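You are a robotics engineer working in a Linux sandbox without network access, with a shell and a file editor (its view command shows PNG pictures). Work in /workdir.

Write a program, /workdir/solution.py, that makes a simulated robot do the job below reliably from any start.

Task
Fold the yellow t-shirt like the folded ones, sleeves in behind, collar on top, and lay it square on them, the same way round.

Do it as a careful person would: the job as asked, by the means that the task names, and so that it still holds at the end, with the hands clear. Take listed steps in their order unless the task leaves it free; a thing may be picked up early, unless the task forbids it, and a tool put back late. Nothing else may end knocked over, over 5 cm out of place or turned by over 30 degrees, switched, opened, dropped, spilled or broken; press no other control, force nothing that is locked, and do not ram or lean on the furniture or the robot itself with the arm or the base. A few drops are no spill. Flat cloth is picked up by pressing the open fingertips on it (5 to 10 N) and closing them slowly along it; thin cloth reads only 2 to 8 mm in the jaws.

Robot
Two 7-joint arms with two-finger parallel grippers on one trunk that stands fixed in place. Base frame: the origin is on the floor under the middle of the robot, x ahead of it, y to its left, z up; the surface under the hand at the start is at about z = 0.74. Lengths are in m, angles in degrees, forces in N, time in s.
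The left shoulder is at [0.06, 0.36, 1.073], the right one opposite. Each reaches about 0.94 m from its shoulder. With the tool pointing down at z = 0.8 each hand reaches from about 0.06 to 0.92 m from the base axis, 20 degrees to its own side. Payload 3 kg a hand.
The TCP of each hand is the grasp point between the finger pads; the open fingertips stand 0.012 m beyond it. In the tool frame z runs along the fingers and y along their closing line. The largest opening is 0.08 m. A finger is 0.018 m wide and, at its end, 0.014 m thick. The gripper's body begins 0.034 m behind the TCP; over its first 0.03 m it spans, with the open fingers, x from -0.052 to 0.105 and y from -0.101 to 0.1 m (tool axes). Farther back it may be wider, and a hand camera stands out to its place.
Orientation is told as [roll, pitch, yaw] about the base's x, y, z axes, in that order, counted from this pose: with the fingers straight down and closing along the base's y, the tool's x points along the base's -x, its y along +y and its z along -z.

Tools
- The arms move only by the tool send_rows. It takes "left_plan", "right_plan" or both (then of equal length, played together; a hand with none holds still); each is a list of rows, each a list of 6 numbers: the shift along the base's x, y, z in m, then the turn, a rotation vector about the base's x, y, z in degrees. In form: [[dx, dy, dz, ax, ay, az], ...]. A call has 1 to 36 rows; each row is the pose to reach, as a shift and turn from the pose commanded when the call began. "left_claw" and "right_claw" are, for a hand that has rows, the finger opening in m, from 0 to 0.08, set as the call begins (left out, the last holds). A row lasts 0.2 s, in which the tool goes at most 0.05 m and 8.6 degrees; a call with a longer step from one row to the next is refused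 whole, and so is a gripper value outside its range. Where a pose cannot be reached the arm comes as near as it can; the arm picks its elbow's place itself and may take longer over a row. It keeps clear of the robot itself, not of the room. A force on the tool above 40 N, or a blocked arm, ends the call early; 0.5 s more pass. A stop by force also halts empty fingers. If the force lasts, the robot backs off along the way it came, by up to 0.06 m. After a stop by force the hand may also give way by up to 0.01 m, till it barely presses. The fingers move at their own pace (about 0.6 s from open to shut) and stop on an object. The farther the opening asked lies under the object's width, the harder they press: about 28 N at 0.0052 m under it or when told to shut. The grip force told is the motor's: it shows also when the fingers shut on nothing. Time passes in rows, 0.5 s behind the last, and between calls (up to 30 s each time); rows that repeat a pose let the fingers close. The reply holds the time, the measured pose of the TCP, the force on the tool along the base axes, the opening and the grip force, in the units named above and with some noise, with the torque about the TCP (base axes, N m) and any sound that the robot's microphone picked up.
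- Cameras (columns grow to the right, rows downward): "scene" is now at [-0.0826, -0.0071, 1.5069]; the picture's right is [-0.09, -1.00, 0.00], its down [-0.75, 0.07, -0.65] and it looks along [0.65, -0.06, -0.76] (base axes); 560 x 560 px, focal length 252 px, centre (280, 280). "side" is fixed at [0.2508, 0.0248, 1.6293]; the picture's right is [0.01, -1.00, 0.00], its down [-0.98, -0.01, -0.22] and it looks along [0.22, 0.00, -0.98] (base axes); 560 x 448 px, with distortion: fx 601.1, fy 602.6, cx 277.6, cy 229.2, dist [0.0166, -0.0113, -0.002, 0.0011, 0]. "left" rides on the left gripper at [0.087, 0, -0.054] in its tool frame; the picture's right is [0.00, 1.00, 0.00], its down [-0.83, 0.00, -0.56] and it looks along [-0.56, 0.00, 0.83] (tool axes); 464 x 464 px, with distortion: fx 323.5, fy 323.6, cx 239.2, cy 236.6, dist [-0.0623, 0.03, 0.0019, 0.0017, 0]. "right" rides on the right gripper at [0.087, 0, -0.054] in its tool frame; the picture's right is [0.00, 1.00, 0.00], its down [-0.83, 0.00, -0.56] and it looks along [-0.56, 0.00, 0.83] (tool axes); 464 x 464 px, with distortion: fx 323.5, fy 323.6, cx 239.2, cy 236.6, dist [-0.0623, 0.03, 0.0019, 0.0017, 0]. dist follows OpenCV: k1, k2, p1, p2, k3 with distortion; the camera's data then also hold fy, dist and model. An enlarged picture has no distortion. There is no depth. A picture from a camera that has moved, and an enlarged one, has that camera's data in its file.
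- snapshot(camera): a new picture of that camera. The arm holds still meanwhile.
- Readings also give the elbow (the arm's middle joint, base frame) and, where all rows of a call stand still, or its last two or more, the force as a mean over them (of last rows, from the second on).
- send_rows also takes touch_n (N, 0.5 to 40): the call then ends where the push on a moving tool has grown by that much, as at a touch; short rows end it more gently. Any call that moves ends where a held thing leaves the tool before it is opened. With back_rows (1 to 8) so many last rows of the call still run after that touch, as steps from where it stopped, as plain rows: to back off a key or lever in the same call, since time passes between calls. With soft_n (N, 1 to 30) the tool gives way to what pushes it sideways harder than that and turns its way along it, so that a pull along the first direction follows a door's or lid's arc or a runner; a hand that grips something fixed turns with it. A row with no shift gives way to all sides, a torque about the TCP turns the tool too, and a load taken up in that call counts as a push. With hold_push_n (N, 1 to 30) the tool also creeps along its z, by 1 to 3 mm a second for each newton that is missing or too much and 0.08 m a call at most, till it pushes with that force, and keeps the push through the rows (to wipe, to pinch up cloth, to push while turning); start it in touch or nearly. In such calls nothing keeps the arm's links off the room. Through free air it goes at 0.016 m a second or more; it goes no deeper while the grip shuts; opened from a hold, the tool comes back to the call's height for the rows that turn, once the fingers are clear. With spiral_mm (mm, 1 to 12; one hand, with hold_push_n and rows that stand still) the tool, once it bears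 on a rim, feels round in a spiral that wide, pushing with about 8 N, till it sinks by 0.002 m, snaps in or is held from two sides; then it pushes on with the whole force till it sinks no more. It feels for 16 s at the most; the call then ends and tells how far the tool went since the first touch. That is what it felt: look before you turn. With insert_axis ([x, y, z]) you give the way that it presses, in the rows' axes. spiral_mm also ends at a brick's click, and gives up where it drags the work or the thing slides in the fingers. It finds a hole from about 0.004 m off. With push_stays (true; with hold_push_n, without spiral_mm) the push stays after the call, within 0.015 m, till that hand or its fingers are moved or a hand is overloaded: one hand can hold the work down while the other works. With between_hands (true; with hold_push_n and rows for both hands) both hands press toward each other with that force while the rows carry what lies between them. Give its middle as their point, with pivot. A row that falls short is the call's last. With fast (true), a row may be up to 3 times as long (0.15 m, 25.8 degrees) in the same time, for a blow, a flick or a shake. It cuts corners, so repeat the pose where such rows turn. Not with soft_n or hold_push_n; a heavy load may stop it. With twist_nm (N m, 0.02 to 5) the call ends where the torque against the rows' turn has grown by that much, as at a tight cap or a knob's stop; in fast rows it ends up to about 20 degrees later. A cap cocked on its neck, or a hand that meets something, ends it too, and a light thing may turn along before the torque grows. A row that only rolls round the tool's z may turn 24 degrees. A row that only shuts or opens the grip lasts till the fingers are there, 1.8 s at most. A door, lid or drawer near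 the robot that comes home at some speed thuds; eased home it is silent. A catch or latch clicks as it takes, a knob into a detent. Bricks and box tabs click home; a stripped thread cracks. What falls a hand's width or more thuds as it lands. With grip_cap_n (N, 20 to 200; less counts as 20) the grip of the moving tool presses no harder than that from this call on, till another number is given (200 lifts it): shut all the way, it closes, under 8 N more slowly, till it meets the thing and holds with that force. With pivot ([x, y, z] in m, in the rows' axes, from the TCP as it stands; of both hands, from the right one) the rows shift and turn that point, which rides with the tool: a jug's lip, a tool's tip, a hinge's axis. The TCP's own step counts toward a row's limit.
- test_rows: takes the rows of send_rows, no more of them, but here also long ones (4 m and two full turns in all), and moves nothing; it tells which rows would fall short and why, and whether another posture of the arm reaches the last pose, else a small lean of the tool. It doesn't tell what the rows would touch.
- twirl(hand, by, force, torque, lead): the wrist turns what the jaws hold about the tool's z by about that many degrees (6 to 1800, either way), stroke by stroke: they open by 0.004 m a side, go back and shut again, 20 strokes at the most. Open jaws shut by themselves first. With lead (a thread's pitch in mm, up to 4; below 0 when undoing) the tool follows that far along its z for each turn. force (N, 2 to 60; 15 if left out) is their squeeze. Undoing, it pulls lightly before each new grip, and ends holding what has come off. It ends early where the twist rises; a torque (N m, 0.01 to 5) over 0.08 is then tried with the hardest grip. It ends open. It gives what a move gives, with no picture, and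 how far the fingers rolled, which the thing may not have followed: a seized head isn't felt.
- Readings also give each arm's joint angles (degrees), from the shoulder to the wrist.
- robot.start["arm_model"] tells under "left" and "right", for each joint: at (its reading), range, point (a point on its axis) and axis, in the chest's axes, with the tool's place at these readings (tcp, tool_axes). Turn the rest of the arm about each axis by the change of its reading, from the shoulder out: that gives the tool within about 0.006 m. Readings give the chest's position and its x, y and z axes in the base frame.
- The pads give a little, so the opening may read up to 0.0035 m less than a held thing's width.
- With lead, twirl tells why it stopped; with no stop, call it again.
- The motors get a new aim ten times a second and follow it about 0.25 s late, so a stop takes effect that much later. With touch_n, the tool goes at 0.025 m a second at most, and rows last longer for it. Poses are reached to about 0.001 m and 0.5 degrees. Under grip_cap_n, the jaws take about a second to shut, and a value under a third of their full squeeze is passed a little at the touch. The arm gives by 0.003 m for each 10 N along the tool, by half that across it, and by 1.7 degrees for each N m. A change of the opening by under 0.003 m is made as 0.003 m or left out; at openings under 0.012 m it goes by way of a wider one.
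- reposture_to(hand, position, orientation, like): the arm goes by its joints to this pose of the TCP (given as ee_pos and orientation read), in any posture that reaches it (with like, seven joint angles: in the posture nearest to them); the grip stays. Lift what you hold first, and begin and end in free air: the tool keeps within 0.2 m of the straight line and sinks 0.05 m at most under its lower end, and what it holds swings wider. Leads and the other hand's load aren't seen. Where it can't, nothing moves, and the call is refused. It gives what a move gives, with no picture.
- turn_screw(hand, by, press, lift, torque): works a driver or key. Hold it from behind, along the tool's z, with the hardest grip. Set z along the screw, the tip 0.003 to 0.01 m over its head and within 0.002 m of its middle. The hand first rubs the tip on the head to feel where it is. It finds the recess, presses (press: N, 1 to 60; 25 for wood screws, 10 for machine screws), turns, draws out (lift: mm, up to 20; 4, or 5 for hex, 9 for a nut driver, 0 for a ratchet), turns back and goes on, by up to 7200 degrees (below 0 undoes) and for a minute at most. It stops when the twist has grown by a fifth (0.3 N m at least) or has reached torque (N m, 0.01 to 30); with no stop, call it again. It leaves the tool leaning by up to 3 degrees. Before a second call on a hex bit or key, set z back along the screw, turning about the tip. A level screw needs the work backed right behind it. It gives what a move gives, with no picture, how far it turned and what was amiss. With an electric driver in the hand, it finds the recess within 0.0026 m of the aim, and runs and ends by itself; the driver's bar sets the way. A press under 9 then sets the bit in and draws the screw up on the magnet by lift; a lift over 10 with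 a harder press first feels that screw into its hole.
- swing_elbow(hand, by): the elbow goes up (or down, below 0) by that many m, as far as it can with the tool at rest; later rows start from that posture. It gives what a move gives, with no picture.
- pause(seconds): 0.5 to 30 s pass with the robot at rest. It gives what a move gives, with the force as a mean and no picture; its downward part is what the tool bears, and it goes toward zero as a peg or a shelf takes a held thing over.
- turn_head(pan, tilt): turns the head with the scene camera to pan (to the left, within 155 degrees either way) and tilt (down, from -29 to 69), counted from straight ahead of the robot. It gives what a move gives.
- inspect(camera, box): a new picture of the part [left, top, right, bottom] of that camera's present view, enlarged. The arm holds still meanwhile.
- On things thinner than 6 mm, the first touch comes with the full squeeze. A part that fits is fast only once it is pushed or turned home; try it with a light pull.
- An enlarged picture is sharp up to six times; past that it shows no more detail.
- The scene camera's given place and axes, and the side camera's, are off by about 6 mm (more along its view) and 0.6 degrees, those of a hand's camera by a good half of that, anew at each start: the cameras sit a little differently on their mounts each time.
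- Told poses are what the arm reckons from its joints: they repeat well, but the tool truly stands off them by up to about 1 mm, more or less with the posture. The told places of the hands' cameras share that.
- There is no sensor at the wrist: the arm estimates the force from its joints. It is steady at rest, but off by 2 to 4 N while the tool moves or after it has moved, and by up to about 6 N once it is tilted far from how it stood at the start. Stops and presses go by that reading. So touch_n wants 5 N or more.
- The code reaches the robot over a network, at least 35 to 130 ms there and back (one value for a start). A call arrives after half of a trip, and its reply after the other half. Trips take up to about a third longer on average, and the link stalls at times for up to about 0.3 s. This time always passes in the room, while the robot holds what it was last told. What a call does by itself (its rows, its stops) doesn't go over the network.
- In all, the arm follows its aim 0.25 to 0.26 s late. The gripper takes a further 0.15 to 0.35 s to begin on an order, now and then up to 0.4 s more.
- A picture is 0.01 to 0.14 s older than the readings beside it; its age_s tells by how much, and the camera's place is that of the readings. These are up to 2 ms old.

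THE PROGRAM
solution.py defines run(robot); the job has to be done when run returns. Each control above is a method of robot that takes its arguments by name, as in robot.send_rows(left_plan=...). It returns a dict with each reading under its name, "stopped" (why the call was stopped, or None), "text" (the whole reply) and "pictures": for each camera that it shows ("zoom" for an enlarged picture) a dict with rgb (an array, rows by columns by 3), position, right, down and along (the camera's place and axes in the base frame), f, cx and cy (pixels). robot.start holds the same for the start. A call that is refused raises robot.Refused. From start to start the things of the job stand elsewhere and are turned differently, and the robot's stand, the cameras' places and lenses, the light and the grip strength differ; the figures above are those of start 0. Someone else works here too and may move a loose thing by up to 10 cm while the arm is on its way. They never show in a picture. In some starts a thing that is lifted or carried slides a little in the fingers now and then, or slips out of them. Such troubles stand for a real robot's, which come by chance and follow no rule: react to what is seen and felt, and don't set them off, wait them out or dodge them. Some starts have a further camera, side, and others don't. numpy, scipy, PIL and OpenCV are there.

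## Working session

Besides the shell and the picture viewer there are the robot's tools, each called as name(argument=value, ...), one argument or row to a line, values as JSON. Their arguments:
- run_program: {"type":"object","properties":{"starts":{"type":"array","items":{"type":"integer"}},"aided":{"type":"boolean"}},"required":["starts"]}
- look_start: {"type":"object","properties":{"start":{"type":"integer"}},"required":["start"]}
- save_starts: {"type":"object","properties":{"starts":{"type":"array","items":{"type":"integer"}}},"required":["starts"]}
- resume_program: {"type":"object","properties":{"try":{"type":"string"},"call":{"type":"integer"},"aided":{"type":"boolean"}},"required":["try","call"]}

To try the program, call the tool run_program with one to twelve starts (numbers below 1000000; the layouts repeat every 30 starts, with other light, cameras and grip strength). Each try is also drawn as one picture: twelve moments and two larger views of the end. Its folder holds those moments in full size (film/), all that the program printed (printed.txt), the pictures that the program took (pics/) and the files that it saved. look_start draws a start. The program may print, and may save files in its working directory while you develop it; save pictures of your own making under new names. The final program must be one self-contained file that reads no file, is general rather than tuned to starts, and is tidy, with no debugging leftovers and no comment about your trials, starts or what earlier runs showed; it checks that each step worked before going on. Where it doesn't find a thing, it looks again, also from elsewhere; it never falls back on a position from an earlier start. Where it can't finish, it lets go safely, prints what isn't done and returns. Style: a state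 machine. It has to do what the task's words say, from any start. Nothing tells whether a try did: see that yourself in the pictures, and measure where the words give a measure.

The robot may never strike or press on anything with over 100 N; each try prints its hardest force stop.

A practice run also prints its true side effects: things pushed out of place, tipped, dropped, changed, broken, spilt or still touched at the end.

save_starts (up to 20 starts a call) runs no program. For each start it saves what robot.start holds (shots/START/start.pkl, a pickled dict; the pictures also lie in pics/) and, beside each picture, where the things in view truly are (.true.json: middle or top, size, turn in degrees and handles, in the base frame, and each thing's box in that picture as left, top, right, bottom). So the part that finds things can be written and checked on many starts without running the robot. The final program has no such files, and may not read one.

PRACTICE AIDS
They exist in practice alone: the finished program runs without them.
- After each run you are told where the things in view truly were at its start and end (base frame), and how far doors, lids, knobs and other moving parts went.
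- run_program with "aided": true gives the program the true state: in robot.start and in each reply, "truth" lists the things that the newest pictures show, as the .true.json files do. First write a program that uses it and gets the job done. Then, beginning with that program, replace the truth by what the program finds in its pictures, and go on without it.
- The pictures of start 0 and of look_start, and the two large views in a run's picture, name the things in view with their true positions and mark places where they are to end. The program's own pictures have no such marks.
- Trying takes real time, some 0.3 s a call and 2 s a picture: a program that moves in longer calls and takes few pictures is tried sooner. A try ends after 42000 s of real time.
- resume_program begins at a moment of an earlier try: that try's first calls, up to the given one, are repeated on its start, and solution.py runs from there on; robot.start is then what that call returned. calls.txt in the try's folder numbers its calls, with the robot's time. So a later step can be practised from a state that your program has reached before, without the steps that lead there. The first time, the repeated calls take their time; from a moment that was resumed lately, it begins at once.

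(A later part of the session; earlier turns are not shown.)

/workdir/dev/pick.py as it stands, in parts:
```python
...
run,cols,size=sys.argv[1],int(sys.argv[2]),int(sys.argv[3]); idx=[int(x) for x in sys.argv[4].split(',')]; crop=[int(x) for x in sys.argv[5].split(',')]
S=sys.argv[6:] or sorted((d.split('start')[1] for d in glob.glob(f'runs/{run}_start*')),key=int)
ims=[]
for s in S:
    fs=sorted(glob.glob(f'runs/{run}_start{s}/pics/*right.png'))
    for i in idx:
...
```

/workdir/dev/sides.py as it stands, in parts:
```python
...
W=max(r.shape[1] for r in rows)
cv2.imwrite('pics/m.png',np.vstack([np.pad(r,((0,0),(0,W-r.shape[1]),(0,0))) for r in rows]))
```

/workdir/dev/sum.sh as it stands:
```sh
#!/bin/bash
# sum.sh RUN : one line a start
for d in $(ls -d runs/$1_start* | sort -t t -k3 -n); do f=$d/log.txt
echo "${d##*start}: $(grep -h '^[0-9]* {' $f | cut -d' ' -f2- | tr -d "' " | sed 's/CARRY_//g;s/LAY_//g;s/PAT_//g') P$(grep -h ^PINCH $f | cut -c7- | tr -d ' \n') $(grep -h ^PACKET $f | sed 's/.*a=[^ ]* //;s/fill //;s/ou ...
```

run_program(
  starts=[33,35,38,43,44,46,47,51,54,56,57,59],
  aided=true,
)

```text
start 33: the program ran to its end; ended at 306 s after 170 calls; force stops 0; side effects: none; picture: runs/019_start33/film.png
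truly, at the start (base frame, m): yellow t-shirt middle [0.562, -0.081, 0.742], its own corners (two of the hem, then the upper outer ends) [[0.357, -0.28, 0.742], [0.309, 0.05, 0.742], [0.639, 0.186, 0.743], [0.713, -0.314, 0.743]], the middle of its top edge [0.763, -0.051, 0.742], 100% lying open
truly, at the end (base frame, m): yellow t-shirt middle [0.602, -0.58, 0.791], its own corners (two of the hem, then the upper outer ends) [[0.706, -0.579, 0.747], [0.684, -0.607, 0.791], [0.605, -0.569, 0.809], [0.685, -0.503, 0.741]], the middle of its top edge [0.672, -0.599, 0.796], 27% lying open; folded white t-shirt middle [0.559, -0.566, 0.771], turned -108.0 degrees; folded red t-shirt middle [0.568, -0.564, 0.75], turned -110.0 degrees
Not done: the folded shirt does not lie square on the pile.

start 35: the program ran to its end; ended at 307 s after 170 calls; force stops 2, the hardest at 44 N; side effects: none; picture: runs/019_start35/film.png
truly, at the start (base frame, m): yellow t-shirt middle [0.508, -0.012, 0.742], its own corners (two of the hem, then the upper outer ends) [[0.256, -0.145, 0.742], [0.301, 0.185, 0.742], [0.656, 0.223, 0.743], [0.588, -0.277, 0.743]], the middle of its top edge [0.709, -0.039, 0.742], 100% lying open; folded white t-shirt middle [0.454, -0.435, 0.771], turned -79.0 degrees; folded red t-shirt middle [0.465, -0.423, 0.75], turned -82.0 degrees
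truly, at the end (base frame, m): yellow t-shirt middle [0.474, -0.429, 0.792], its own corners (two of the hem, then the upper outer ends) [[0.585, -0.355, 0.793], [0.596, -0.461, 0.796], [0.511, -0.398, 0.802], [0.523, -0.326, 0.756]], the middle of its top edge [0.553, -0.473, 0.805], 29% lying open; folded white t-shirt middle [0.463, -0.437, 0.771], turned -79.0 degrees; folded red t-shirt middle [0.472, -0.425, 0.75], turned -81.0 degrees
Not done: the shirt is not folded as neatly as those on the pile.

start 38: the program ran to its end; ended at 183 s after 104 calls; force stops 0; side effects: none; picture: runs/019_start38/film.png
truly, at the start (base frame, m): yellow t-shirt middle [0.536, -0.117, 0.742], its own corners (two of the hem, then the upper outer ends) [[0.329, -0.313, 0.742], [0.284, 0.017, 0.742], [0.616, 0.149, 0.743], [0.684, -0.352, 0.743]], the middle of its top edge [0.737, -0.09, 0.742], 100% lying open; folded white t-shirt middle [0.462, -0.554, 0.771], turned -104.0 degrees; folded red t-shirt middle [0.472, -0.555, 0.75], turned -106.0 degrees
truly, at the end (base frame, m): yellow t-shirt middle [0.47, -0.556, 0.794], its own corners (two of the hem, then the upper outer ends) [[0.576, -0.545, 0.798], [0.56, -0.59, 0.791], [0.52, -0.517, 0.808], [0.462, -0.49, 0.791]], the middle of its top edge [0.566, -0.587, 0.813], 26% lying open; folded white t-shirt middle [0.463, -0.554, 0.771], turned -104.0 degrees; folded red t-shirt middle [0.472, -0.555, 0.75], turned -106.0 degrees
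The shirt lies folded on the pile.

start 43: the program ran to its end; ended at 303 s after 172 calls; force stops 0; side effects: none; picture: runs/019_start43/film.png
truly, at the start (base frame, m): yellow t-shirt middle [0.561, -0.004, 0.742], its own corners (two of the hem, then the upper outer ends) [[0.336, -0.179, 0.742], [0.324, 0.154, 0.742], [0.667, 0.253, 0.743], [0.685, -0.251, 0.743]], the middle of its top edge [0.764, 0.004, 0.742], 100% lying open; folded white t-shirt middle [0.448, -0.564, 0.771], turned -67.0 degrees; folded red t-shirt middle [0.455, -0.557, 0.75], turned -69.0 degrees
truly, at the end (base frame, m): yellow t-shirt middle [0.471, -0.558, 0.793], its own corners (two of the hem, then the upper outer ends) [[0.546, -0.455, 0.777], [0.562, -0.522, 0.788], [0.483, -0.516, 0.802], [0.533, -0.439, 0.753]], the middle of its top edge [0.546, -0.537, 0.796], 27% lying open; folded white t-shirt middle [0.449, -0.564, 0.771], turned -67.0 degrees; folded red t-shirt middle [0.455, -0.557, 0.75], turned -69.0 degrees
Not done: the folded shirt does not lie square on the pile.

start 44: the program ran to its end; ended at 244 s after 137 calls; force stops 1, the hardest at 42 N; side effects: none; picture: runs/019_start44/film.png
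truly, at the start (base frame, m): yellow t-shirt middle [0.489, -0.097, 0.742], its own corners (two of the hem, then the upper outer ends) [[0.25, -0.252, 0.742], [0.266, 0.08, 0.742], [0.616, 0.149, 0.743], [0.592, -0.355, 0.743]], the middle of its top edge [0.692, -0.107, 0.742], 100% lying open; folded white t-shirt middle [0.441, -0.578, 0.771], turned -105.0 degrees; folded red t-shirt middle [0.451, -0.577, 0.75], turned -108.0 degrees
truly, at the end (base frame, m): yellow t-shirt middle [0.458, -0.579, 0.79], its own corners (two of the hem, then the upper outer ends) [[0.578, -0.579, 0.79], [0.538, -0.629, 0.789], [0.488, -0.562, 0.801], [0.582, -0.492, 0.743]], the middle of its top edge [0.533, -0.596, 0.789], 30% lying open; folded white t-shirt middle [0.445, -0.579, 0.771], turned -105.0 degrees; folded red t-shirt middle [0.453, -0.578, 0.75], turned -108.0 degrees
The shirt lies folded on the pile.

start 46: the program ran to its end; ended at 318 s after 201 calls; force stops 1, the hardest at 40 N; side effects: none; picture: runs/019_start46/film.png
truly, at the start (base frame, m): yellow t-shirt middle [0.528, -0.042, 0.742], its own corners (two of the hem, then the upper outer ends) [[0.332, -0.249, 0.742], [0.269, 0.078, 0.742], [0.593, 0.228, 0.742], [0.689, -0.268, 0.743]], the middle of its top edge [0.727, -0.003, 0.742], 100% lying open
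truly, at the end (base frame, m): yellow t-shirt middle [0.527, -0.549, 0.798], its own corners (two of the hem, then the upper outer ends) [[0.539, -0.538, 0.783], [0.634, -0.601, 0.765], [0.639, -0.624, 0.763], [0.58, -0.428, 0.748]], the middle of its top edge [0.566, -0.498, 0.799], 26% lying open; folded white t-shirt middle [0.5, -0.558, 0.771], turned -80.0 degrees; folded red t-shirt middle [0.51, -0.545, 0.75], turned -83.0 degrees
Not done: the folded shirt is not on the pile (the shirt does not lie folded with its front on top).

start 47: the program ran to its end; ended at 301 s after 170 calls; force stops 0; side effects: none; picture: runs/019_start47/film.png
truly, at the start (base frame, m): yellow t-shirt middle [0.532, -0.066, 0.742], its own corners (two of the hem, then the upper outer ends) [[0.311, -0.246, 0.742], [0.291, 0.087, 0.742], [0.63, 0.193, 0.742], [0.662, -0.31, 0.743]], the middle of its top edge [0.735, -0.053, 0.742], 100% lying open; folded white t-shirt middle [0.554, -0.437, 0.771], turned -97.0 degrees; folded red t-shirt middle [0.564, -0.44, 0.75], turned -99.0 degrees
truly, at the end (base frame, m): yellow t-shirt middle [0.585, -0.432, 0.791], its own corners (two of the hem, then the upper outer ends) [[0.696, -0.407, 0.775], [0.667, -0.478, 0.788], [0.638, -0.424, 0.795], [0.688, -0.332, 0.744]], the middle of its top edge [0.655, -0.469, 0.791], 28% lying open; folded white t-shirt middle [0.554, -0.437, 0.771], turned -97.0 degrees; folded red t-shirt middle [0.564, -0.44, 0.75], turned -99.0 degrees
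Not done: the folded shirt does not lie square on the pile.

start 51: the program ran to its end; ended at 367 s after 220 calls; force stops 0; side effects: none; picture: runs/019_start51/film.png
truly, at the start (base frame, m): yellow t-shirt middle [0.563, 0.103, 0.742], its own corners (two of the hem, then the upper outer ends) [[0.358, -0.096, 0.742], [0.31, 0.234, 0.742], [0.64, 0.369, 0.743], [0.713, -0.13, 0.743]], the middle of its top edge [0.764, 0.133, 0.742], 100% lying open; folded white t-shirt middle [0.485, -0.323, 0.771], turned -92.0 degrees; folded red t-shirt middle [0.495, -0.321, 0.75], turned -94.0 degrees
truly, at the end (base frame, m): yellow t-shirt middle [0.523, -0.314, 0.796], its own corners (two of the hem, then the upper outer ends) [[0.645, -0.277, 0.743], [0.564, -0.301, 0.785], [0.576, -0.41, 0.782], [0.639, -0.287, 0.803]], the middle of its top edge [0.455, -0.442, 0.772], 29% lying open; folded white t-shirt middle [0.486, -0.323, 0.771], turned -92.0 degrees; folded red t-shirt middle [0.495, -0.321, 0.75], turned -94.0 degrees
Not done: the folded shirt is not on the pile (the shirt does not lie folded with its front on top).

start 54: the program ran to its end; ended at 216 s after 117 calls; force stops 0; side effects: none; picture: runs/019_start54/film.png
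truly, at the start (base frame, m): yellow t-shirt middle [0.584, 0.066, 0.742], its own corners (two of the hem, then the upper outer ends) [[0.418, -0.166, 0.742], [0.311, 0.149, 0.742], [0.611, 0.342, 0.743], [0.774, -0.136, 0.743]], the middle of its top edge [0.776, 0.132, 0.742], 100% lying open; folded white t-shirt middle [0.488, -0.419, 0.771], turned -115.0 degrees; folded red t-shirt middle [0.497, -0.415, 0.75], turned -118.0 degrees
truly, at the end (base frame, m): yellow t-shirt middle [0.582, 0.064, 0.747], its own corners (two of the hem, then the upper outer ends) [[0.373, -0.028, 0.757], [0.359, 0.015, 0.758], [0.717, 0.064, 0.746], [0.668, 0.112, 0.769]], the middle of its top edge [0.771, 0.129, 0.742], 53% lying open; folded white t-shirt middle [0.488, -0.419, 0.771], turned -115.0 degrees; folded red t-shirt middle [0.497, -0.415, 0.75], turned -118.0 degrees
Not done: the shirt is not folded (a hand did not get where it was sent).

start 56: the program ran to its end; ended at 322 s after 170 calls; force stops 0; side effects: none; picture: runs/019_start56/film.png
truly, at the start (base frame, m): yellow t-shirt middle [0.556, -0.01, 0.742], its own corners (two of the hem, then the upper outer ends) [[0.388, -0.24, 0.742], [0.284, 0.076, 0.742], [0.584, 0.264, 0.741], [0.743, -0.214, 0.742]], the middle of its top edge [0.749, 0.053, 0.742], 100% lying open; folded white t-shirt middle [0.545, -0.472, 0.771], turned -117.0 degrees; folded red t-shirt middle [0.554, -0.468, 0.75], turned -119.0 degrees
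truly, at the end (base frame, m): yellow t-shirt middle [0.574, -0.472, 0.793], its own corners (two of the hem, then the upper outer ends) [[0.687, -0.454, 0.788], [0.656, -0.565, 0.76], [0.645, -0.585, 0.743], [0.633, -0.412, 0.783]], the middle of its top edge [0.641, -0.499, 0.808], 28% lying open; folded white t-shirt middle [0.547, -0.472, 0.771], turned -117.0 degrees; folded red t-shirt middle [0.554, -0.468, 0.75], turned -119.0 degrees
Not done: the folded shirt does not lie square on the pile.

start 57: the program ran to its end; ended at 313 s after 170 calls; force stops 0; side effects: none; picture: runs/019_start57/film.png
truly, at the start (base frame, m): yellow t-shirt middle [0.574, -0.011, 0.742], its own corners (two of the hem, then the upper outer ends) [[0.366, -0.206, 0.742], [0.323, 0.124, 0.742], [0.656, 0.254, 0.743], [0.72, -0.247, 0.743]], the middle of its top edge [0.775, 0.015, 0.742], 100% lying open; folded white t-shirt middle [0.577, -0.48, 0.771], turned -79.0 degrees; folded red t-shirt middle [0.588, -0.468, 0.75], turned -82.0 degrees
truly, at the end (base frame, m): yellow t-shirt middle [0.616, -0.468, 0.792], its own corners (two of the hem, then the upper outer ends) [[0.64, -0.424, 0.787], [0.687, -0.504, 0.786], [0.697, -0.465, 0.766], [0.66, -0.368, 0.745]], the middle of its top edge [0.704, -0.485, 0.782], 28% lying open; folded white t-shirt middle [0.579, -0.48, 0.771], turned -79.0 degrees; folded red t-shirt middle [0.588, -0.468, 0.75], turned -82.0 degrees
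Not done: the shirt is not folded as neatly as those on the pile.

start 59: the program ran to its end; ended at 353 s after 186 calls; force stops 0; side effects: none; picture: runs/019_start59/film.png
truly, at the start (base frame, m): yellow t-shirt middle [0.54, -0.05, 0.742], its own corners (two of the hem, then the upper outer ends) [[0.361, -0.272, 0.742], [0.272, 0.049, 0.742], [0.584, 0.223, 0.743], [0.718, -0.263, 0.743]], the middle of its top edge [0.735, 0.003, 0.742], 100% lying open; folded white t-shirt middle [0.553, -0.597, 0.771], turned -64.0 degrees; folded red t-shirt middle [0.56, -0.592, 0.75], turned -67.0 degrees
truly, at the end (base frame, m): yellow t-shirt middle [0.578, -0.576, 0.791], its own corners (two of the hem, then the upper outer ends) [[0.662, -0.514, 0.767], [0.686, -0.578, 0.787], [0.672, -0.555, 0.795], [0.596, -0.447, 0.741]], the middle of its top edge [0.659, -0.581, 0.798], 28% lying open; folded white t-shirt middle [0.554, -0.598, 0.771], turned -64.0 degrees; folded red t-shirt middle [0.56, -0.592, 0.75], turned -67.0 degrees
Not done: the folded shirt does not lie square on the pile.
```

```bash
cd /workdir; dev/sum.sh 019
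```

```text
33: {} P[4.2,3.0][3.4,3.0][2.7,5.3][4.6][5.3][6.5] 211x180 0.97 top 784 => d=[032 016] a=4.5 205x194 0.90 out 014 off 049 bare 1 top 836 => d=[039 015] a=-0.4 206x219 0.87 out 010 off 049 bare 1 top 823 => d=[034 008] a=5.1 202x201 0.89 out 009 off 054 bare 1 top 831 => d=[038 006] a=2.2 199x208 0.90 out 009 off 054 bare 1 top 822 => d=[044 009] a=7.9 218x196 0.86 out 008 off 061 bare 1 top 831 => d=[047 005] a=4.8 200x207 0.86 out 010 off 068 bare 1 top 826 
35: {OPENING:036} P[3.6,3.1][3.4,3.4][1.7,2.8][4.8][4.5][6.7] 222x173 0.98 top 781 => d=[027 009] a=-1.5 209x197 0.90 out 008 off 036 bare 1 top 828 => d=[024 012] a=-2.7 211x196 0.91 out 004 off 034 top 818 => d=[031 008] a=10.7 209x190 0.90 out 005 off 056 bare 1 top 836 => d=[027 007] a=7.4 214x198 0.87 out 009 off 045 top 822 => d=[031 005] a=-1.9 217x210 0.88 out 005 off 037 top 824 => d=[0.03 004] a=-4.0 222x212 0.88 out 005 off 038 top 816 2 
38: {ROWS:(0.3,0.05,-0.19,-0.43)} P[3.6,3.0][4.0,3.6][3.0,3.0][7.3] 218x183 0.98 top 0.78 => d=[ 022 -003] a=1.0 215x174 0.95 out 003 off 028 bare 1 top 828 => d=[ 019 -002] a=1.2 220x182 0.94 out 001 off 022 top 819 
43: {OPENING:036,ROWS:(0.3,0.05,-0.19,-0.43)} P[4.0,4.3][4.0,3.0][3.0,2.0][4.6][7.9][7.9] 222x191 0.98 top 778 => d=[ 036 -001] a=6.9 201x191 0.85 out 010 off 059 bare 1 top 836 => d=[ 036 -002] a=3.3 201x197 0.87 out 008 off 053 bare 1 top 827 => d=[033 001] a=-9.0 201x197 0.86 out 005 off 061 bare 1 top 827 => d=[ 031 -001] a=-14.3 204x203 0.88 out 004 off 068 bare 1 top 824 => d=[ 033 -003] a=2.2 195x200 0.89 out 004 off 050 bare 1 top 827 => d=[ 0.03 -005] a=0.0 204x204 0.87 out 003 off 039 bare 1 top 826 
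44: {BITE:042} P[3.4,3.1][2.8,3.1][3.1,2.8][4.7][4.7] 224x192 0.97 top 776 => d=[023 004] a=1.3 215x196 0.90 out 008 off 029 bare 1 top 0.83 => d=[021 006] a=2.1 216x201 0.90 out 011 off 028 bare 1 top 0.82 => d=[029 007] a=1.6 219x201 0.90 out 006 off 034 bare 1 top 821 => d=[0.02 008] a=1.2 220x208 0.89 out 008 off 023 top 817 1 
46: {BITE:042,OPENING:036} P[3.1,3.1][3.5,2.7][2.7,7.0][6.6][4.3][3.9] 221x199 0.97 top 782 => d=[022 001] a=-10.3 219x182 0.91 out 015 off 042 bare 1 top 832 => d=[ 011 -001] a=-10.7 223x193 0.90 out 015 off 030 top 819 => d=[ 036 -004] a=9.4 220x189 0.88 out 011 off 054 bare 1 top 834 => d=[ 035 -006] a=8.7 219x200 0.89 out 006 off 053 bare 1 top 817 1 TROUBLE fold_half the cloth was not carried over;TROUBLE lay_down the shirt does not lie folded with its front on top;TROUBLE find_packet the shirt does not lie folded with its front on top;TROUBLE find_packet the shirt does not lie folded with its front on top;TROUBLE find_packet the shirt does not lie folded with its front on top;TROUBLE find_packet the shirt does not lie folded with its front on top;TROUBLE find_packet the shirt does not lie folded with its front on top;TROUBLE find_packet the shirt does not lie folded with its front on top;TROUBLE find_packet the shirt does not lie folded with its front on top;
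47: {PAT:12} P[4.1,3.1][4.1,3.4][3.1,3.1][7.4][4.7][6.7] 223x197 0.98 top 779 => d=[019 003] a=2.8 218x186 0.96 out 002 off 026 top 824 => d=[018 004] a=3.5 226x190 0.94 out 001 off 025 top 816 => d=[024 009] a=7.8 209x196 0.90 out 005 off 046 bare 1 top 835 => d=[022 008] a=6.5 206x199 0.91 out 007 off 042 bare 1 top 819 => d=[031 011] a=2.8 206x198 0.93 out 006 off 044 bare 1 top 827 => d=[028 011] a=2.6 206x201 0.93 out 010 off 042 bare 1 top 0.82 
51: {PRE:1} P[3.0,3.7][2.6,2.9][2.2,2.6][3.8][4.6][4.8] 224x183 0.97 top 783 222x182 0.97 top 782 => d=[ 055 -006] a=32.2 218x210 0.80 out 005 off 129 bare 1 top 828 => d=[ 059 -001] a=38.2 205x211 0.81 out 006 off 154 bare 1 top 0.82 => d=[044 009] a=39.0 225x209 0.81 out 005 off 133 bare 1 top 823 => d=[039 0. ] a=12.7 218x207 0.83 out 008 off 065 bare 1 top 814 TROUBLE lay_down the shirt does not lie folded with its front on top;TROUBLE find_packet the shirt does not lie folded with its front on top;TROUBLE find_packet the shirt does not lie folded with its front on top;TROUBLE find_packet the shirt does not lie folded with its front on top;TROUBLE find_packet the shirt does not lie folded with its front on top;TROUBLE find_packet the shirt does not lie folded with its front on top;TROUBLE find_packet the shirt does not lie folded with its front on top;TROUBLE find_packet the shirt does not lie folded with its front on top;
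54: {PRE:1,BITE:042} P[4.1,3.2][3.8,3.4] TROUBLE fold_half a hand did not get where it was sent;TROUBLE fold_half a hand did not get where it was sent;TROUBLE fold_half a hand did not get where it was sent;TROUBLE fold_half a hand did not get where it was sent;TROUBLE fold_half a hand did not get where it was sent;TROUBLE fold_half a hand did not get where it was sent;TROUBLE fold_half a hand did not get where it was sent;
56: {} P[4.0,3.6][3.6,2.9][2.7,2.9][5.3][4.8][4.8] 226x194 0.97 top 776 => d=[0.02 002] a=2.1 212x177 0.93 out 002 off 028 bare 1 top 826 => d=[018 003] a=4.0 220x182 0.93 out 003 off 026 top 815 => d=[032 001] a=-0.8 223x182 0.89 out 011 off 034 bare 1 top 834 => d=[031 003] a=0.9 224x192 0.87 out 010 off 034 bare 1 top 816 => d=[029 005] a=4.5 219x193 0.89 out 010 off 038 bare 1 top 835 => d=[028 005] a=5.6 218x197 0.89 out 010 off 040 bare 1 top 817 
57: {DRAG:0.03} P[2.8,3.2][3.2,3.2][2.4,2.4][6.6][3.8][4.6] 221x186 0.97 top 781 => d=[ 013 -0.01 ] a=-5.0 208x178 0.95 out 002 off 029 top 826 => d=[ 013 -0.01 ] a=-5.9 218x187 0.94 out 003 off 025 top 815 => d=[029 008] a=2.7 216x201 0.90 out 006 off 037 bare 1 top 836 => d=[025 008] a=0.5 213x202 0.91 out 005 off 031 bare 1 top 821 => d=[036 007] a=11.3 216x206 0.88 out 006 off 062 bare 1 top 838 => d=[034 004] a=12.9 214x212 0.87 out 004 off 064 bare 1 top 825 
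59: {PRE:1,OPENING:036} P[3.0,3.8][2.7,3.2][3.2,3.0][5.7][8.4][7.3] 228x191 0.97 top 778 232x189 0.96 top 777 => d=[029 008] a=6.7 218x173 0.91 out 009 off 042 bare 1 top 0.84 => d=[0.03 008] a=3.2 211x180 0.91 out 007 off 041 bare 1 top 832 => d=[0.03 0.01] a=9.5 200x184 0.90 out 007 off 058 bare 1 top 839 => d=[026 009] a=7.6 210x184 0.89 out 006 off 046 bare 1 top 826 => d=[034 018] a=8.3 206x204 0.86 out 007 off 058 bare 1 top 833 => d=[029 017] a=4.9 215x203 0.86 out 014 off 042 bare 1 top 821 
```

```bash
cd /workdir && cat > dev/shots.py <<'EOF'
"""shots.py RUN cols size tag[:n],... [starts] : the right-hand picture taken just before the n-th log line with this tag"""
import sys,glob,cv2,re,numpy as np
run,cols,size=sys.argv[1],int(sys.argv[2]),int(sys.argv[3]); tags=[(t.split(':')+['0'])[:2] for t in sys.argv[4].split(',')]
S=sys.argv[5:] or sorted((d.split('start')[1] for d in glob.glob(f'runs/{run}_start*')),key=int); ims=[]
for s in S:
    d=f'runs/{run}_start{s}'; L=open(d+'/log.txt').read().split('\n'); fs=sorted(glob.glob(d+'/pics/*right.png'))
    # pictures come with snapshots and with send_rows alike: match by the camera's place
    for tag,n in tags:
        idx=[i for i,l in enumerate(L) if l.startswith(tag)]; im=np.zeros((size*3//4,size,3),'u1')
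        if len(idx)>int(n)>=-len(idx):
            k=sum(1 for l in L[:idx[int(n)]] if "snapshot {'camera': 'right'}" in l); snaps=sorted(glob.glob(d+'/snap*.png'))
            if snaps:
                im=cv2.imread(snaps[k-1])[40:280,80:400]; im=cv2.resize(im,(size,size*3//4),interpolation=cv2.INTER_AREA)
                g=min(2.0,max(1,190/np.percentile(im[...,2],97))); im=np.clip(im*g,0,255).astype('u1')
        cv2.putText(im,f's{s} {tag[:4]}{n}',(3,15),0,0.5,(255,255,0),1); ims.append(im)
while len(ims)%cols: ims.append(ims[0]*0)
cv2.imwrite('pics/m.png',np.vstack([np.hstack(ims[i:i+cols]) for i in range(0,len(ims),cols)]))
EOF
ls runs/019_start38/pics | tr '\n' ' '; grep -n snapshot runs/019_start38/log.txt | tr '\n' ' ' | sed "s/{'camera': //g"
```

```text
000_left.json 000_left.png 000_right.json 000_right.png 000_scene.json 000_scene.png 000_side.json 000_side.png 002_right.json 002_right.png 004_right.json 004_right.png 007_right.json 007_right.png 010_scene.json 010_scene.png 011_zoom.json 011_zoom.png 013_right.json 013_right.png 014_left.json 014_left.png 027_scene.json 027_scene.png 028_zoom.json 028_zoom.png 030_left.json 030_left.png 031_right.json 031_right.png 044_scene.json 044_scene.png 045_zoom.json 045_zoom.png 047_right.json 047_right.png 051_left.json 051_left.png 052_right.json 052_right.png 066_scene.json 066_scene.png 067_zoom.json 067_zoom.png 068_scene.json 068_scene.png 069_zoom.json 069_zoom.png 071_right.json 071_right.png 073_right.json 073_right.png 076_right.json 076_right.png 078_right.json 078_right.png 080_zoom.json 080_zoom.png 083_right.json 083_right.png 091_zoom.json 091_zoom.png 097_right.json 097_right.png 120_right.json 120_right.png 125_right.json 125_right.png 4:#2 snapshot 'right'} 6:#4 snapshot 'right'} 8:#6 snapshot 'right'}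 13:#9 snapshot 'scene'} 17:#12 snapshot 'right'} 19:#13 snapshot 'left'} 32:#23 snapshot 'scene'} 39:#26 snapshot 'left'} 41:#27 snapshot 'right'} 54:#37 snapshot 'scene'} 61:#40 snapshot 'right'} 64:#43 snapshot 'left'} 66:#44 snapshot 'right'} 79:#54 snapshot 'scene'} 84:#56 snapshot 'scene'} 87:#59 snapshot 'right'} 92:#61 snapshot 'right'} 94:#63 snapshot 'right'} 96:#65 snapshot 'right'} 103:#69 snapshot 'right'} 119:#80 snapshot 'right'} 142:#99 snapshot 'right'} 149:#104 snapshot 'right'} 
```

```bash
cd /workdir && sed -i "s|snaps=sorted(glob.glob(d+'/snap\*.png'))|snaps=fs[1:]|; /pictures come with/d" dev/shots.py && python3 dev/shots.py 019 8 240 PACKET:0,LAID:1 33 35 38 43 44 46 47 51 56 57 59
```

```text
(no output)
```

View /workdir/pics/m.png

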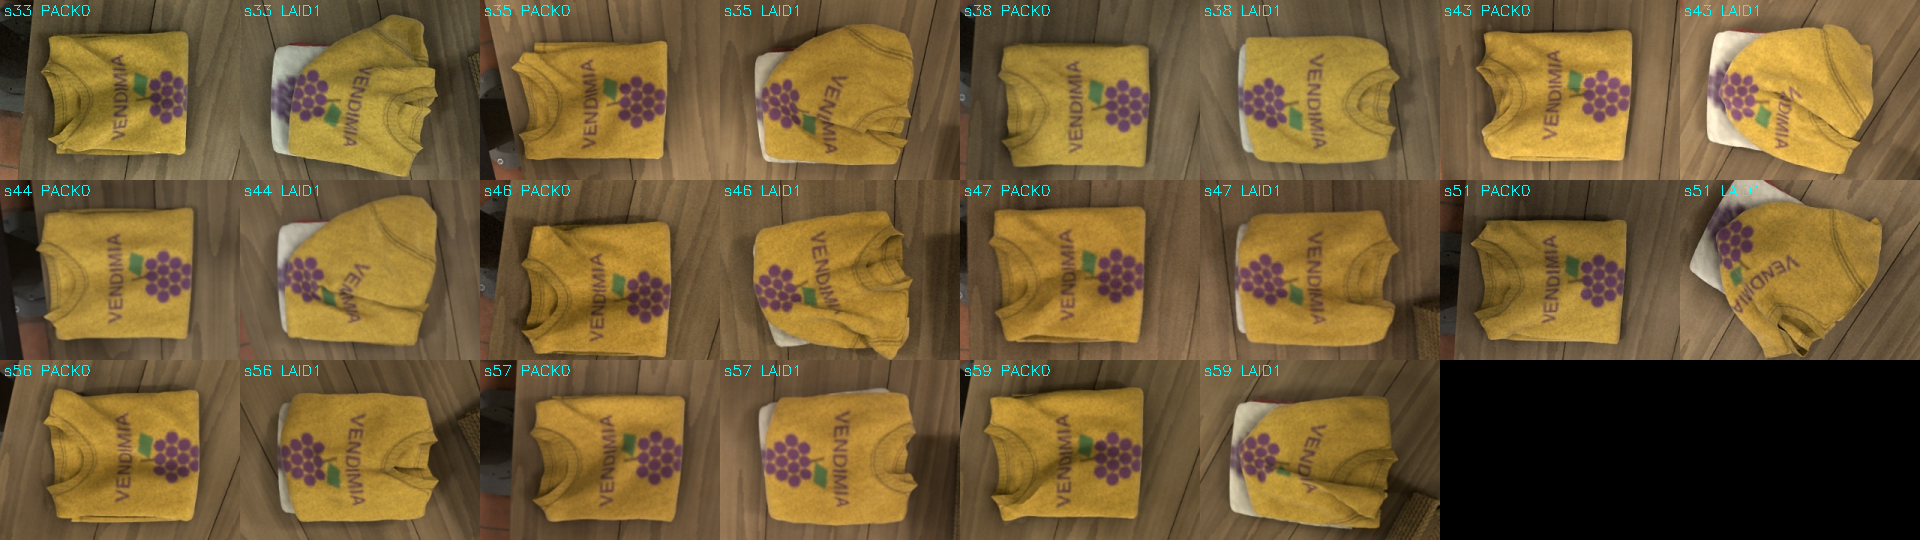

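```bash
cd /workdir && python3 - <<'EOF'
import glob,cv2,numpy as np
ims=[]
for s in (33,35,43,44,51,59,38,47,56,57):
    d=f'runs/019_start{s}'; L=open(d+'/log.txt').read().split('\n'); i=[k for k,l in enumerate(L) if l.startswith('HEAD')][1]
    k=sum(' inspect ' in l for l in L[:i]); im=cv2.imread(sorted(glob.glob(d+'/pics/*zoom.png'))[k-1]); im=cv2.resize(im,(300,300),interpolation=cv2.INTER_AREA)
    im=np.clip(im*min(2,max(1,190/np.percentile(im[...,2],97))),0,255).astype('u1'); cv2.putText(im,str(s),(3,15),0,0.5,(255,255,0),1); ims.append(im)
cv2.imwrite('pics/m.png',np.vstack([np.hstack(ims[:5]),np.hstack(ims[5:])]))
EOF
for s in 33 35 38 43 44 46 47 51 54 56 57 59; do echo $s $(grep -h ^HEAD runs/019_start$s/log.txt | head -2 | sed 's/HEAD (array(//;s/)//g') $(grep -h ^PILE runs/019_start$s/log.txt | head -1 | cut -c6- | sed 's/\(0\.7[0-9][0-9]\)[0-9]*/\1/') B $(grep -h '^BEYOND\|^HALF' runs/019_start$s/log.txt | head -3| cut -d' ' -f2-); done; grep -h -B3 '!!' runs/019_start46/log.txt | cut -c1-420; grep -m1 -B4 TROUBLE runs/019_start54/log.txt | cut -c1-300
```

```text
33 [ 0.002, -0.006], 3.2 [-0.001, -0.006], 3.2 True d=[-0.001 -0. ] a=1.0 0.222x0.181 fill 0.95 0.760 [0.011 0. 0. 0.001] B 0.001 0.002 0.015 0.51
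35 [-0.002, -0.015], 0.8 [-0.004, -0.015], 0.8 True d=[-0.002 -0.002] a=-0.1 0.222x0.182 fill 0.95 0.765 [0.011 0. 0. 0.001] B -0.004 -0.004 0.018 0.53
38 [0.004, 0.001], 2.8 HEAD None True d=[0. 0.001] a=1.1 0.224x0.183 fill 0.95 0.768 [0.01 0. 0. 0.001] B -0.006 -0.005 0.027 0.52
43 [-0.002, -0.008], -0.8 HEAD None True d=[-0.003 -0. ] a=1.1 0.222x0.181 fill 0.95 0.770 [0.01 0. 0. 0.001] B 0.004 0.0 0.019 0.52
44 HEAD None True d=[-0.003 0.001] a=0.2 0.223x0.183 fill 0.95 0.763 [0.01 0. 0. 0.001] B 0.001 0.001 0.007 0.53
46 [-0.001, 0.023], 1.8 [-0.002, 0.023], 2.0 True d=[0.001 0.003] a=0.9 0.223x0.181 fill 0.95 0.770 [0.011 0. 0. 0.001] B 0.006 0.007 0.015 0.52
47 [ 0.007, -0.008], 2.4 [ 0.007, -0.008], 2.3 True d=[-0.003 0.006] a=1.4 0.223x0.182 fill 0.95 0.771 [0.01 0. 0.001 0.001] B -0.002 0.004 0.022 0.54
51 [ 0.002, -0.005], 1.5 [ 0.001, -0.005], 1.5 True d=[-0.003 0.003] a=1.1 0.221x0.181 fill 0.95 0.769 [ 0.011 -0. 0. 0.001] B -0.008 -0.0 0.026 0.52
54 True d=[-0.002 0. ] a=0.3 0.222x0.182 fill 0.95 0.768 [0.01 0. 0. 0.001] B -0.006 -0.002 -0.002
56 [-0.024, -0.006], 1.0 [-0.024, -0.006], 1.0 True d=[-0. 0.004] a=1.2 0.223x0.181 fill 0.95 0.771 [0.011 0. 0. 0. ] B 0.001 0.001 0.002 0.53
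57 [-0.02 , -0.001], 1.4 [-0.021, -0.001], 2.0 True d=[-0.002 0.001] a=0.4 0.223x0.182 fill 0.95 0.767 [0.01 0. 0. 0. ] B -0.006 0.001 -0.007 0.53
59 [ 0.014, -0.024], -0.2 [ 0.015, -0.024], -0.2 True d=[-0.002 0.003] a=0.4 0.222x0.182 fill 0.95 0.772 [0.011 0. 0. 0.001] B -0.002 -0.0 0.027 0.54
TRUTH on mid [ 0.016 -0.004] [[0.116, 0.018], [0.123, -0.035], [0.115, -0.086], [-0.013, 0.053], [0.105, 0.007]] top 0.832 open 0.25
STATE flatten
#82 send t=147.2 w=1962 right_=0.036 | r [0.422,-0.6,0.816] [0,0,-1] Fz=-0.7 gap=35.9 g=0 E=[0.19,-0.43,1.36] 
#83 send t=149.2 w=2026 hold_p=18.0 | r [0.421,-0.602,0.8] [1,0,0] Fz=2.3 gap=35.9 g=0 E=[0.2,-0.44,1.36] !! stopped in row 7 (right hand): the force on the tool passed its limit at 40 N (the readings are from after the stop); the commanded pose is now the measured one
#39 repo t=68.0 w=838 | r [0.579,-0.006,1.096] [0,23,-72] Fz=-1.4 gap=20.2 g=0 E=[0.16,-0.24,1.36] 
#40 snapshot {'camera': 'right'}
#41 repo t=70.9 w=845 | r [0.53,-0.3,1.03] [0,0,0] Fz=-0.6 gap=20.2 g=0 E=[0.09,-0.36,1.4] 
#42 send t=75.1 w=856 left_c=0.034 right_=0.034 | l [0.727,0.201,0.825] [0,0,-72] Fz=0.3 gap=33.8 g=0 E=[0.33,0.33,1.25] | r [0.767,0.029,0.832] [0,0,104] Fz=-2.2 gap=34.2 g=0 E=[0.35,-0.2,1.06] 
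TROUBLE fold_half a hand did not get where it was sentTraceback (most recent call last):
  File "<stdin>", line 4, in <module>
IndexError: list index out of range
```

View /workdir/pics/m.png

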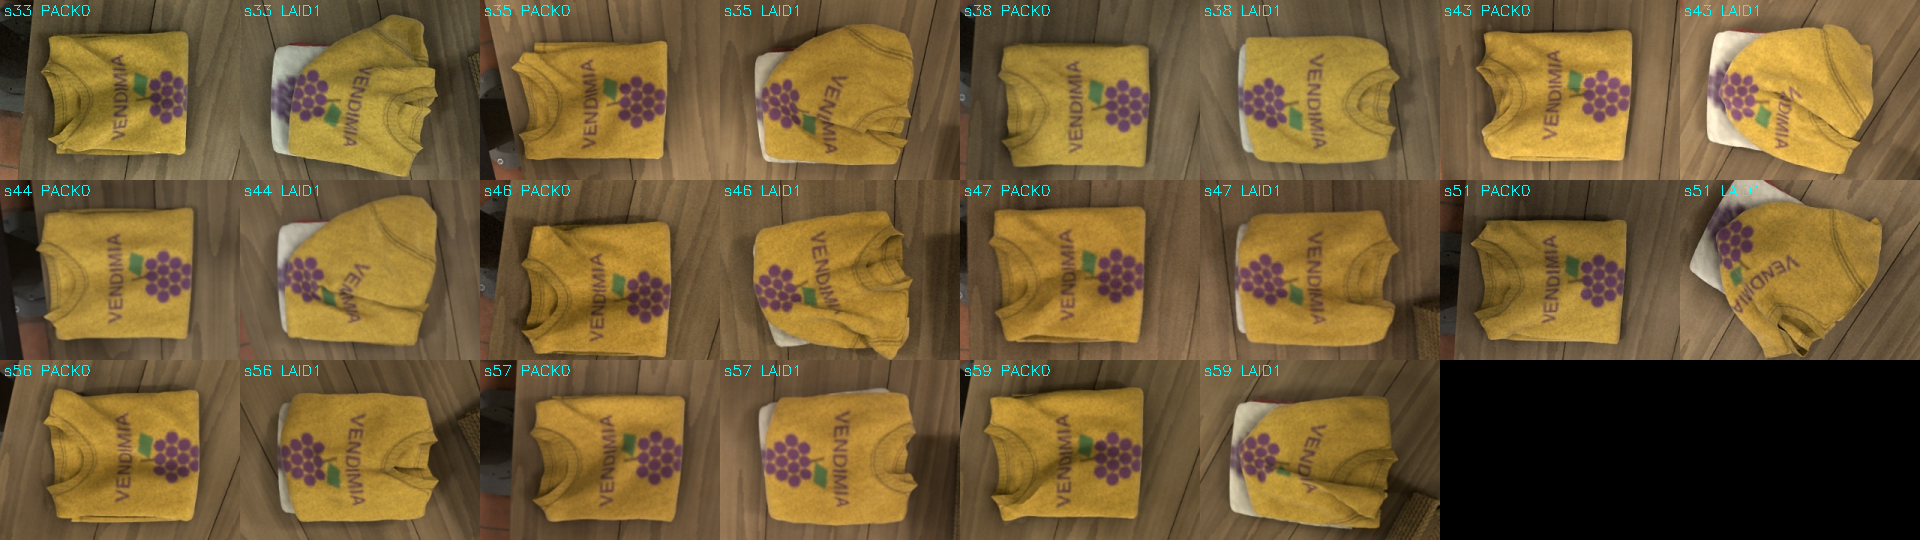

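```bash
cd /workdir && python3 - <<'EOF'
import glob,cv2,numpy as np
ims=[]
for s in (33,35,43,44,51,59,38,47,56,57):
    d=f'runs/019_start{s}'; L=open(d+'/log.txt').read().split('\n'); i=[k for k,l in enumerate(L) if l.startswith('HEAD')][:2][-1]
    k=sum(' inspect ' in l for l in L[:i]); im=cv2.imread(sorted(glob.glob(d+'/pics/*zoom.png'))[k-1]); im=cv2.resize(im,(300,300),interpolation=cv2.INTER_AREA)
    im=np.clip(im*min(2,max(1,190/np.percentile(im[...,2],97))),0,255).astype('u1'); cv2.putText(im,str(s),(3,15),0,0.5,(255,255,0),1); ims.append(im)
cv2.imwrite('pics/m.png',np.vstack([np.hstack(ims[:5]),np.hstack(ims[5:])]))
EOF
grep -m1 -B5 -A6 TROUBLE runs/019_start46/log.txt | cut -c1-260; grep -h -B2 '!!' runs/019_start{35,44}/log.txt | cut -c1-150
```

```text
#45 send t=78.3 w=896 | l [0.681,0.095,0.764] [0,0,-78] Fz=1.5 gap=34.3 g=0 E=[0.33,0.26,1.23] | r [0.722,-0.089,0.764] [0,0,101] Fz=-1.3 gap=33.9 g=0 E=[0.35,-0.28,1.19] 
#46 send t=80.2 w=944 hold_p=7.0 | l [0.68,0.095,0.757] [0,0,-78] Fz=5.1 gap=34.3 g=0 E=[0.33,0.26,1.22] | r [0.722,-0.089,0.756] [0,0,102] Fz=6.8 gap=33.9 g=1 E=[0.36,-0.27,1.18] 
#47 send t=86.0 w=1099 hold_p=7.0 left_c=0.0 right_=0.0 | l [0.681,0.095,0.756] [0,0,-78] Fz=7.3 gap=2.7 g=39 E=[0.33,0.26,1.22] | r [0.722,-0.088,0.756] [0,0,102] Fz=6.8 gap=7.0 g=4 E=[0.35,-0.27,1.18] 
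PINCH [2.7, 7.0]
#48 send t=89.8 w=1198 | l [0.315,0.021,0.779] [15,-11,-82] Fz=-0.1 gap=2.7 g=39 E=[0.08,0.13,1.31] | r [0.352,-0.166,0.776] [-15,-12,105] Fz=0.4 gap=2.7 g=39 E=[0.2,-0.26,1.35] 
TROUBLE fold_half the cloth was not carried over
STATE recover
#49 send t=90.6 w=1220 | l [0.315,0.021,0.778] [15,-11,-82] Fz=0.1 gap=2.7 g=39 E=[0.09,0.13,1.31] | r [0.352,-0.166,0.776] [-15,-12,105] Fz=0.3 gap=2.7 g=39 E=[0.2,-0.26,1.35] 
#50 send t=91.9 w=1257 left_c=0.03 right_=0.03 | l [0.316,0.021,0.778] [15,-11,-82] Fz=-1.4 gap=29.6 g=0 E=[0.09,0.13,1.31] | r [0.352,-0.166,0.776] [-15,-12,105] Fz=0.1 gap=29.6 g=0 E=[0.2,-0.26,1.35] 
#51 send t=93.0 w=1282 | l [0.316,0.021,0.843] [15,-11,-82] Fz=0.5 gap=29.6 g=0 E=[0.12,0.25,1.37] | r [0.352,-0.167,0.842] [-15,-12,104] Fz=0.1 gap=29.6 g=0 E=[0.13,-0.29,1.38] 
#52 send t=97.3 w=1303 | l [0.316,0.199,0.85] [0,0,1] Fz=-0.1 gap=29.6 g=0 E=[0.12,0.41,1.39] | r [0.351,-0.2,0.851] [0,0,0] Fz=-1.1 gap=29.6 g=0 E=[0.08,-0.3,1.39] 
#53 repo t=99.8 w=1310 | l [0.53,0.3,1.03] [0,0,0] Fz=0.0 gap=29.6 g=0 E=[0.09,0.37,1.4] 
#82 send t=143.0 w=1760 hold_p=18.0 | r [0.398,-0.495,0.801] [0,0,10] Fz=18.2 gap=35.8 g=0 E=[0.19,-0.39,1.37] 
#83 send t=145.0 w=1802 right_=0.036 | r [0.379,-0.381,0.808] [0,0,9] Fz=0.0 gap=35.8 g=0 E=[0.16,-0.36,1.38] 
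#84 send t=146.4 w=1841 hold_p=18.0 | r [0.379,-0.379,0.798] [-1,0,9] Fz=3.1 gap=35.6 g=0 E=[0.17,-0.35,1.38] !! stopped in row 5 (right hand): the fo
--
#115 send t=207.4 w=3132 hold_p=18.0 | r [0.418,-0.506,0.8] [0,0,22] Fz=17.4 gap=36.4 g=0 E=[0.2,-0.39,1.37] 
#116 send t=209.4 w=3168 right_=0.036 | r [0.377,-0.405,0.806] [0,0,21] Fz=-0.1 gap=36.4 g=0 E=[0.16,-0.37,1.38] 
#117 send t=211.1 w=3210 hold_p=18.0 | r [0.376,-0.405,0.799] [-1,0,21] Fz=3.2 gap=36.1 g=0 E=[0.17,-0.36,1.38] !! stopped in row 6 (right hand): the 
--
#115 send t=206.0 w=3176 hold_p=18.0 | r [0.368,-0.593,0.799] [0,0,-14] Fz=17.0 gap=79.7 g=0 E=[0.18,-0.44,1.37] 
#116 send t=207.6 w=3205 right_=0.08 | r [0.385,-0.518,0.806] [0,0,-13] Fz=-0.7 gap=79.7 g=0 E=[0.17,-0.41,1.38] 
#117 send t=209.9 w=3269 hold_p=18.0 | r [0.384,-0.52,0.797] [-2,0,-14] Fz=4.4 gap=79.7 g=0 E=[0.18,-0.41,1.37] !! stopped in row 7 (right hand): the 
```

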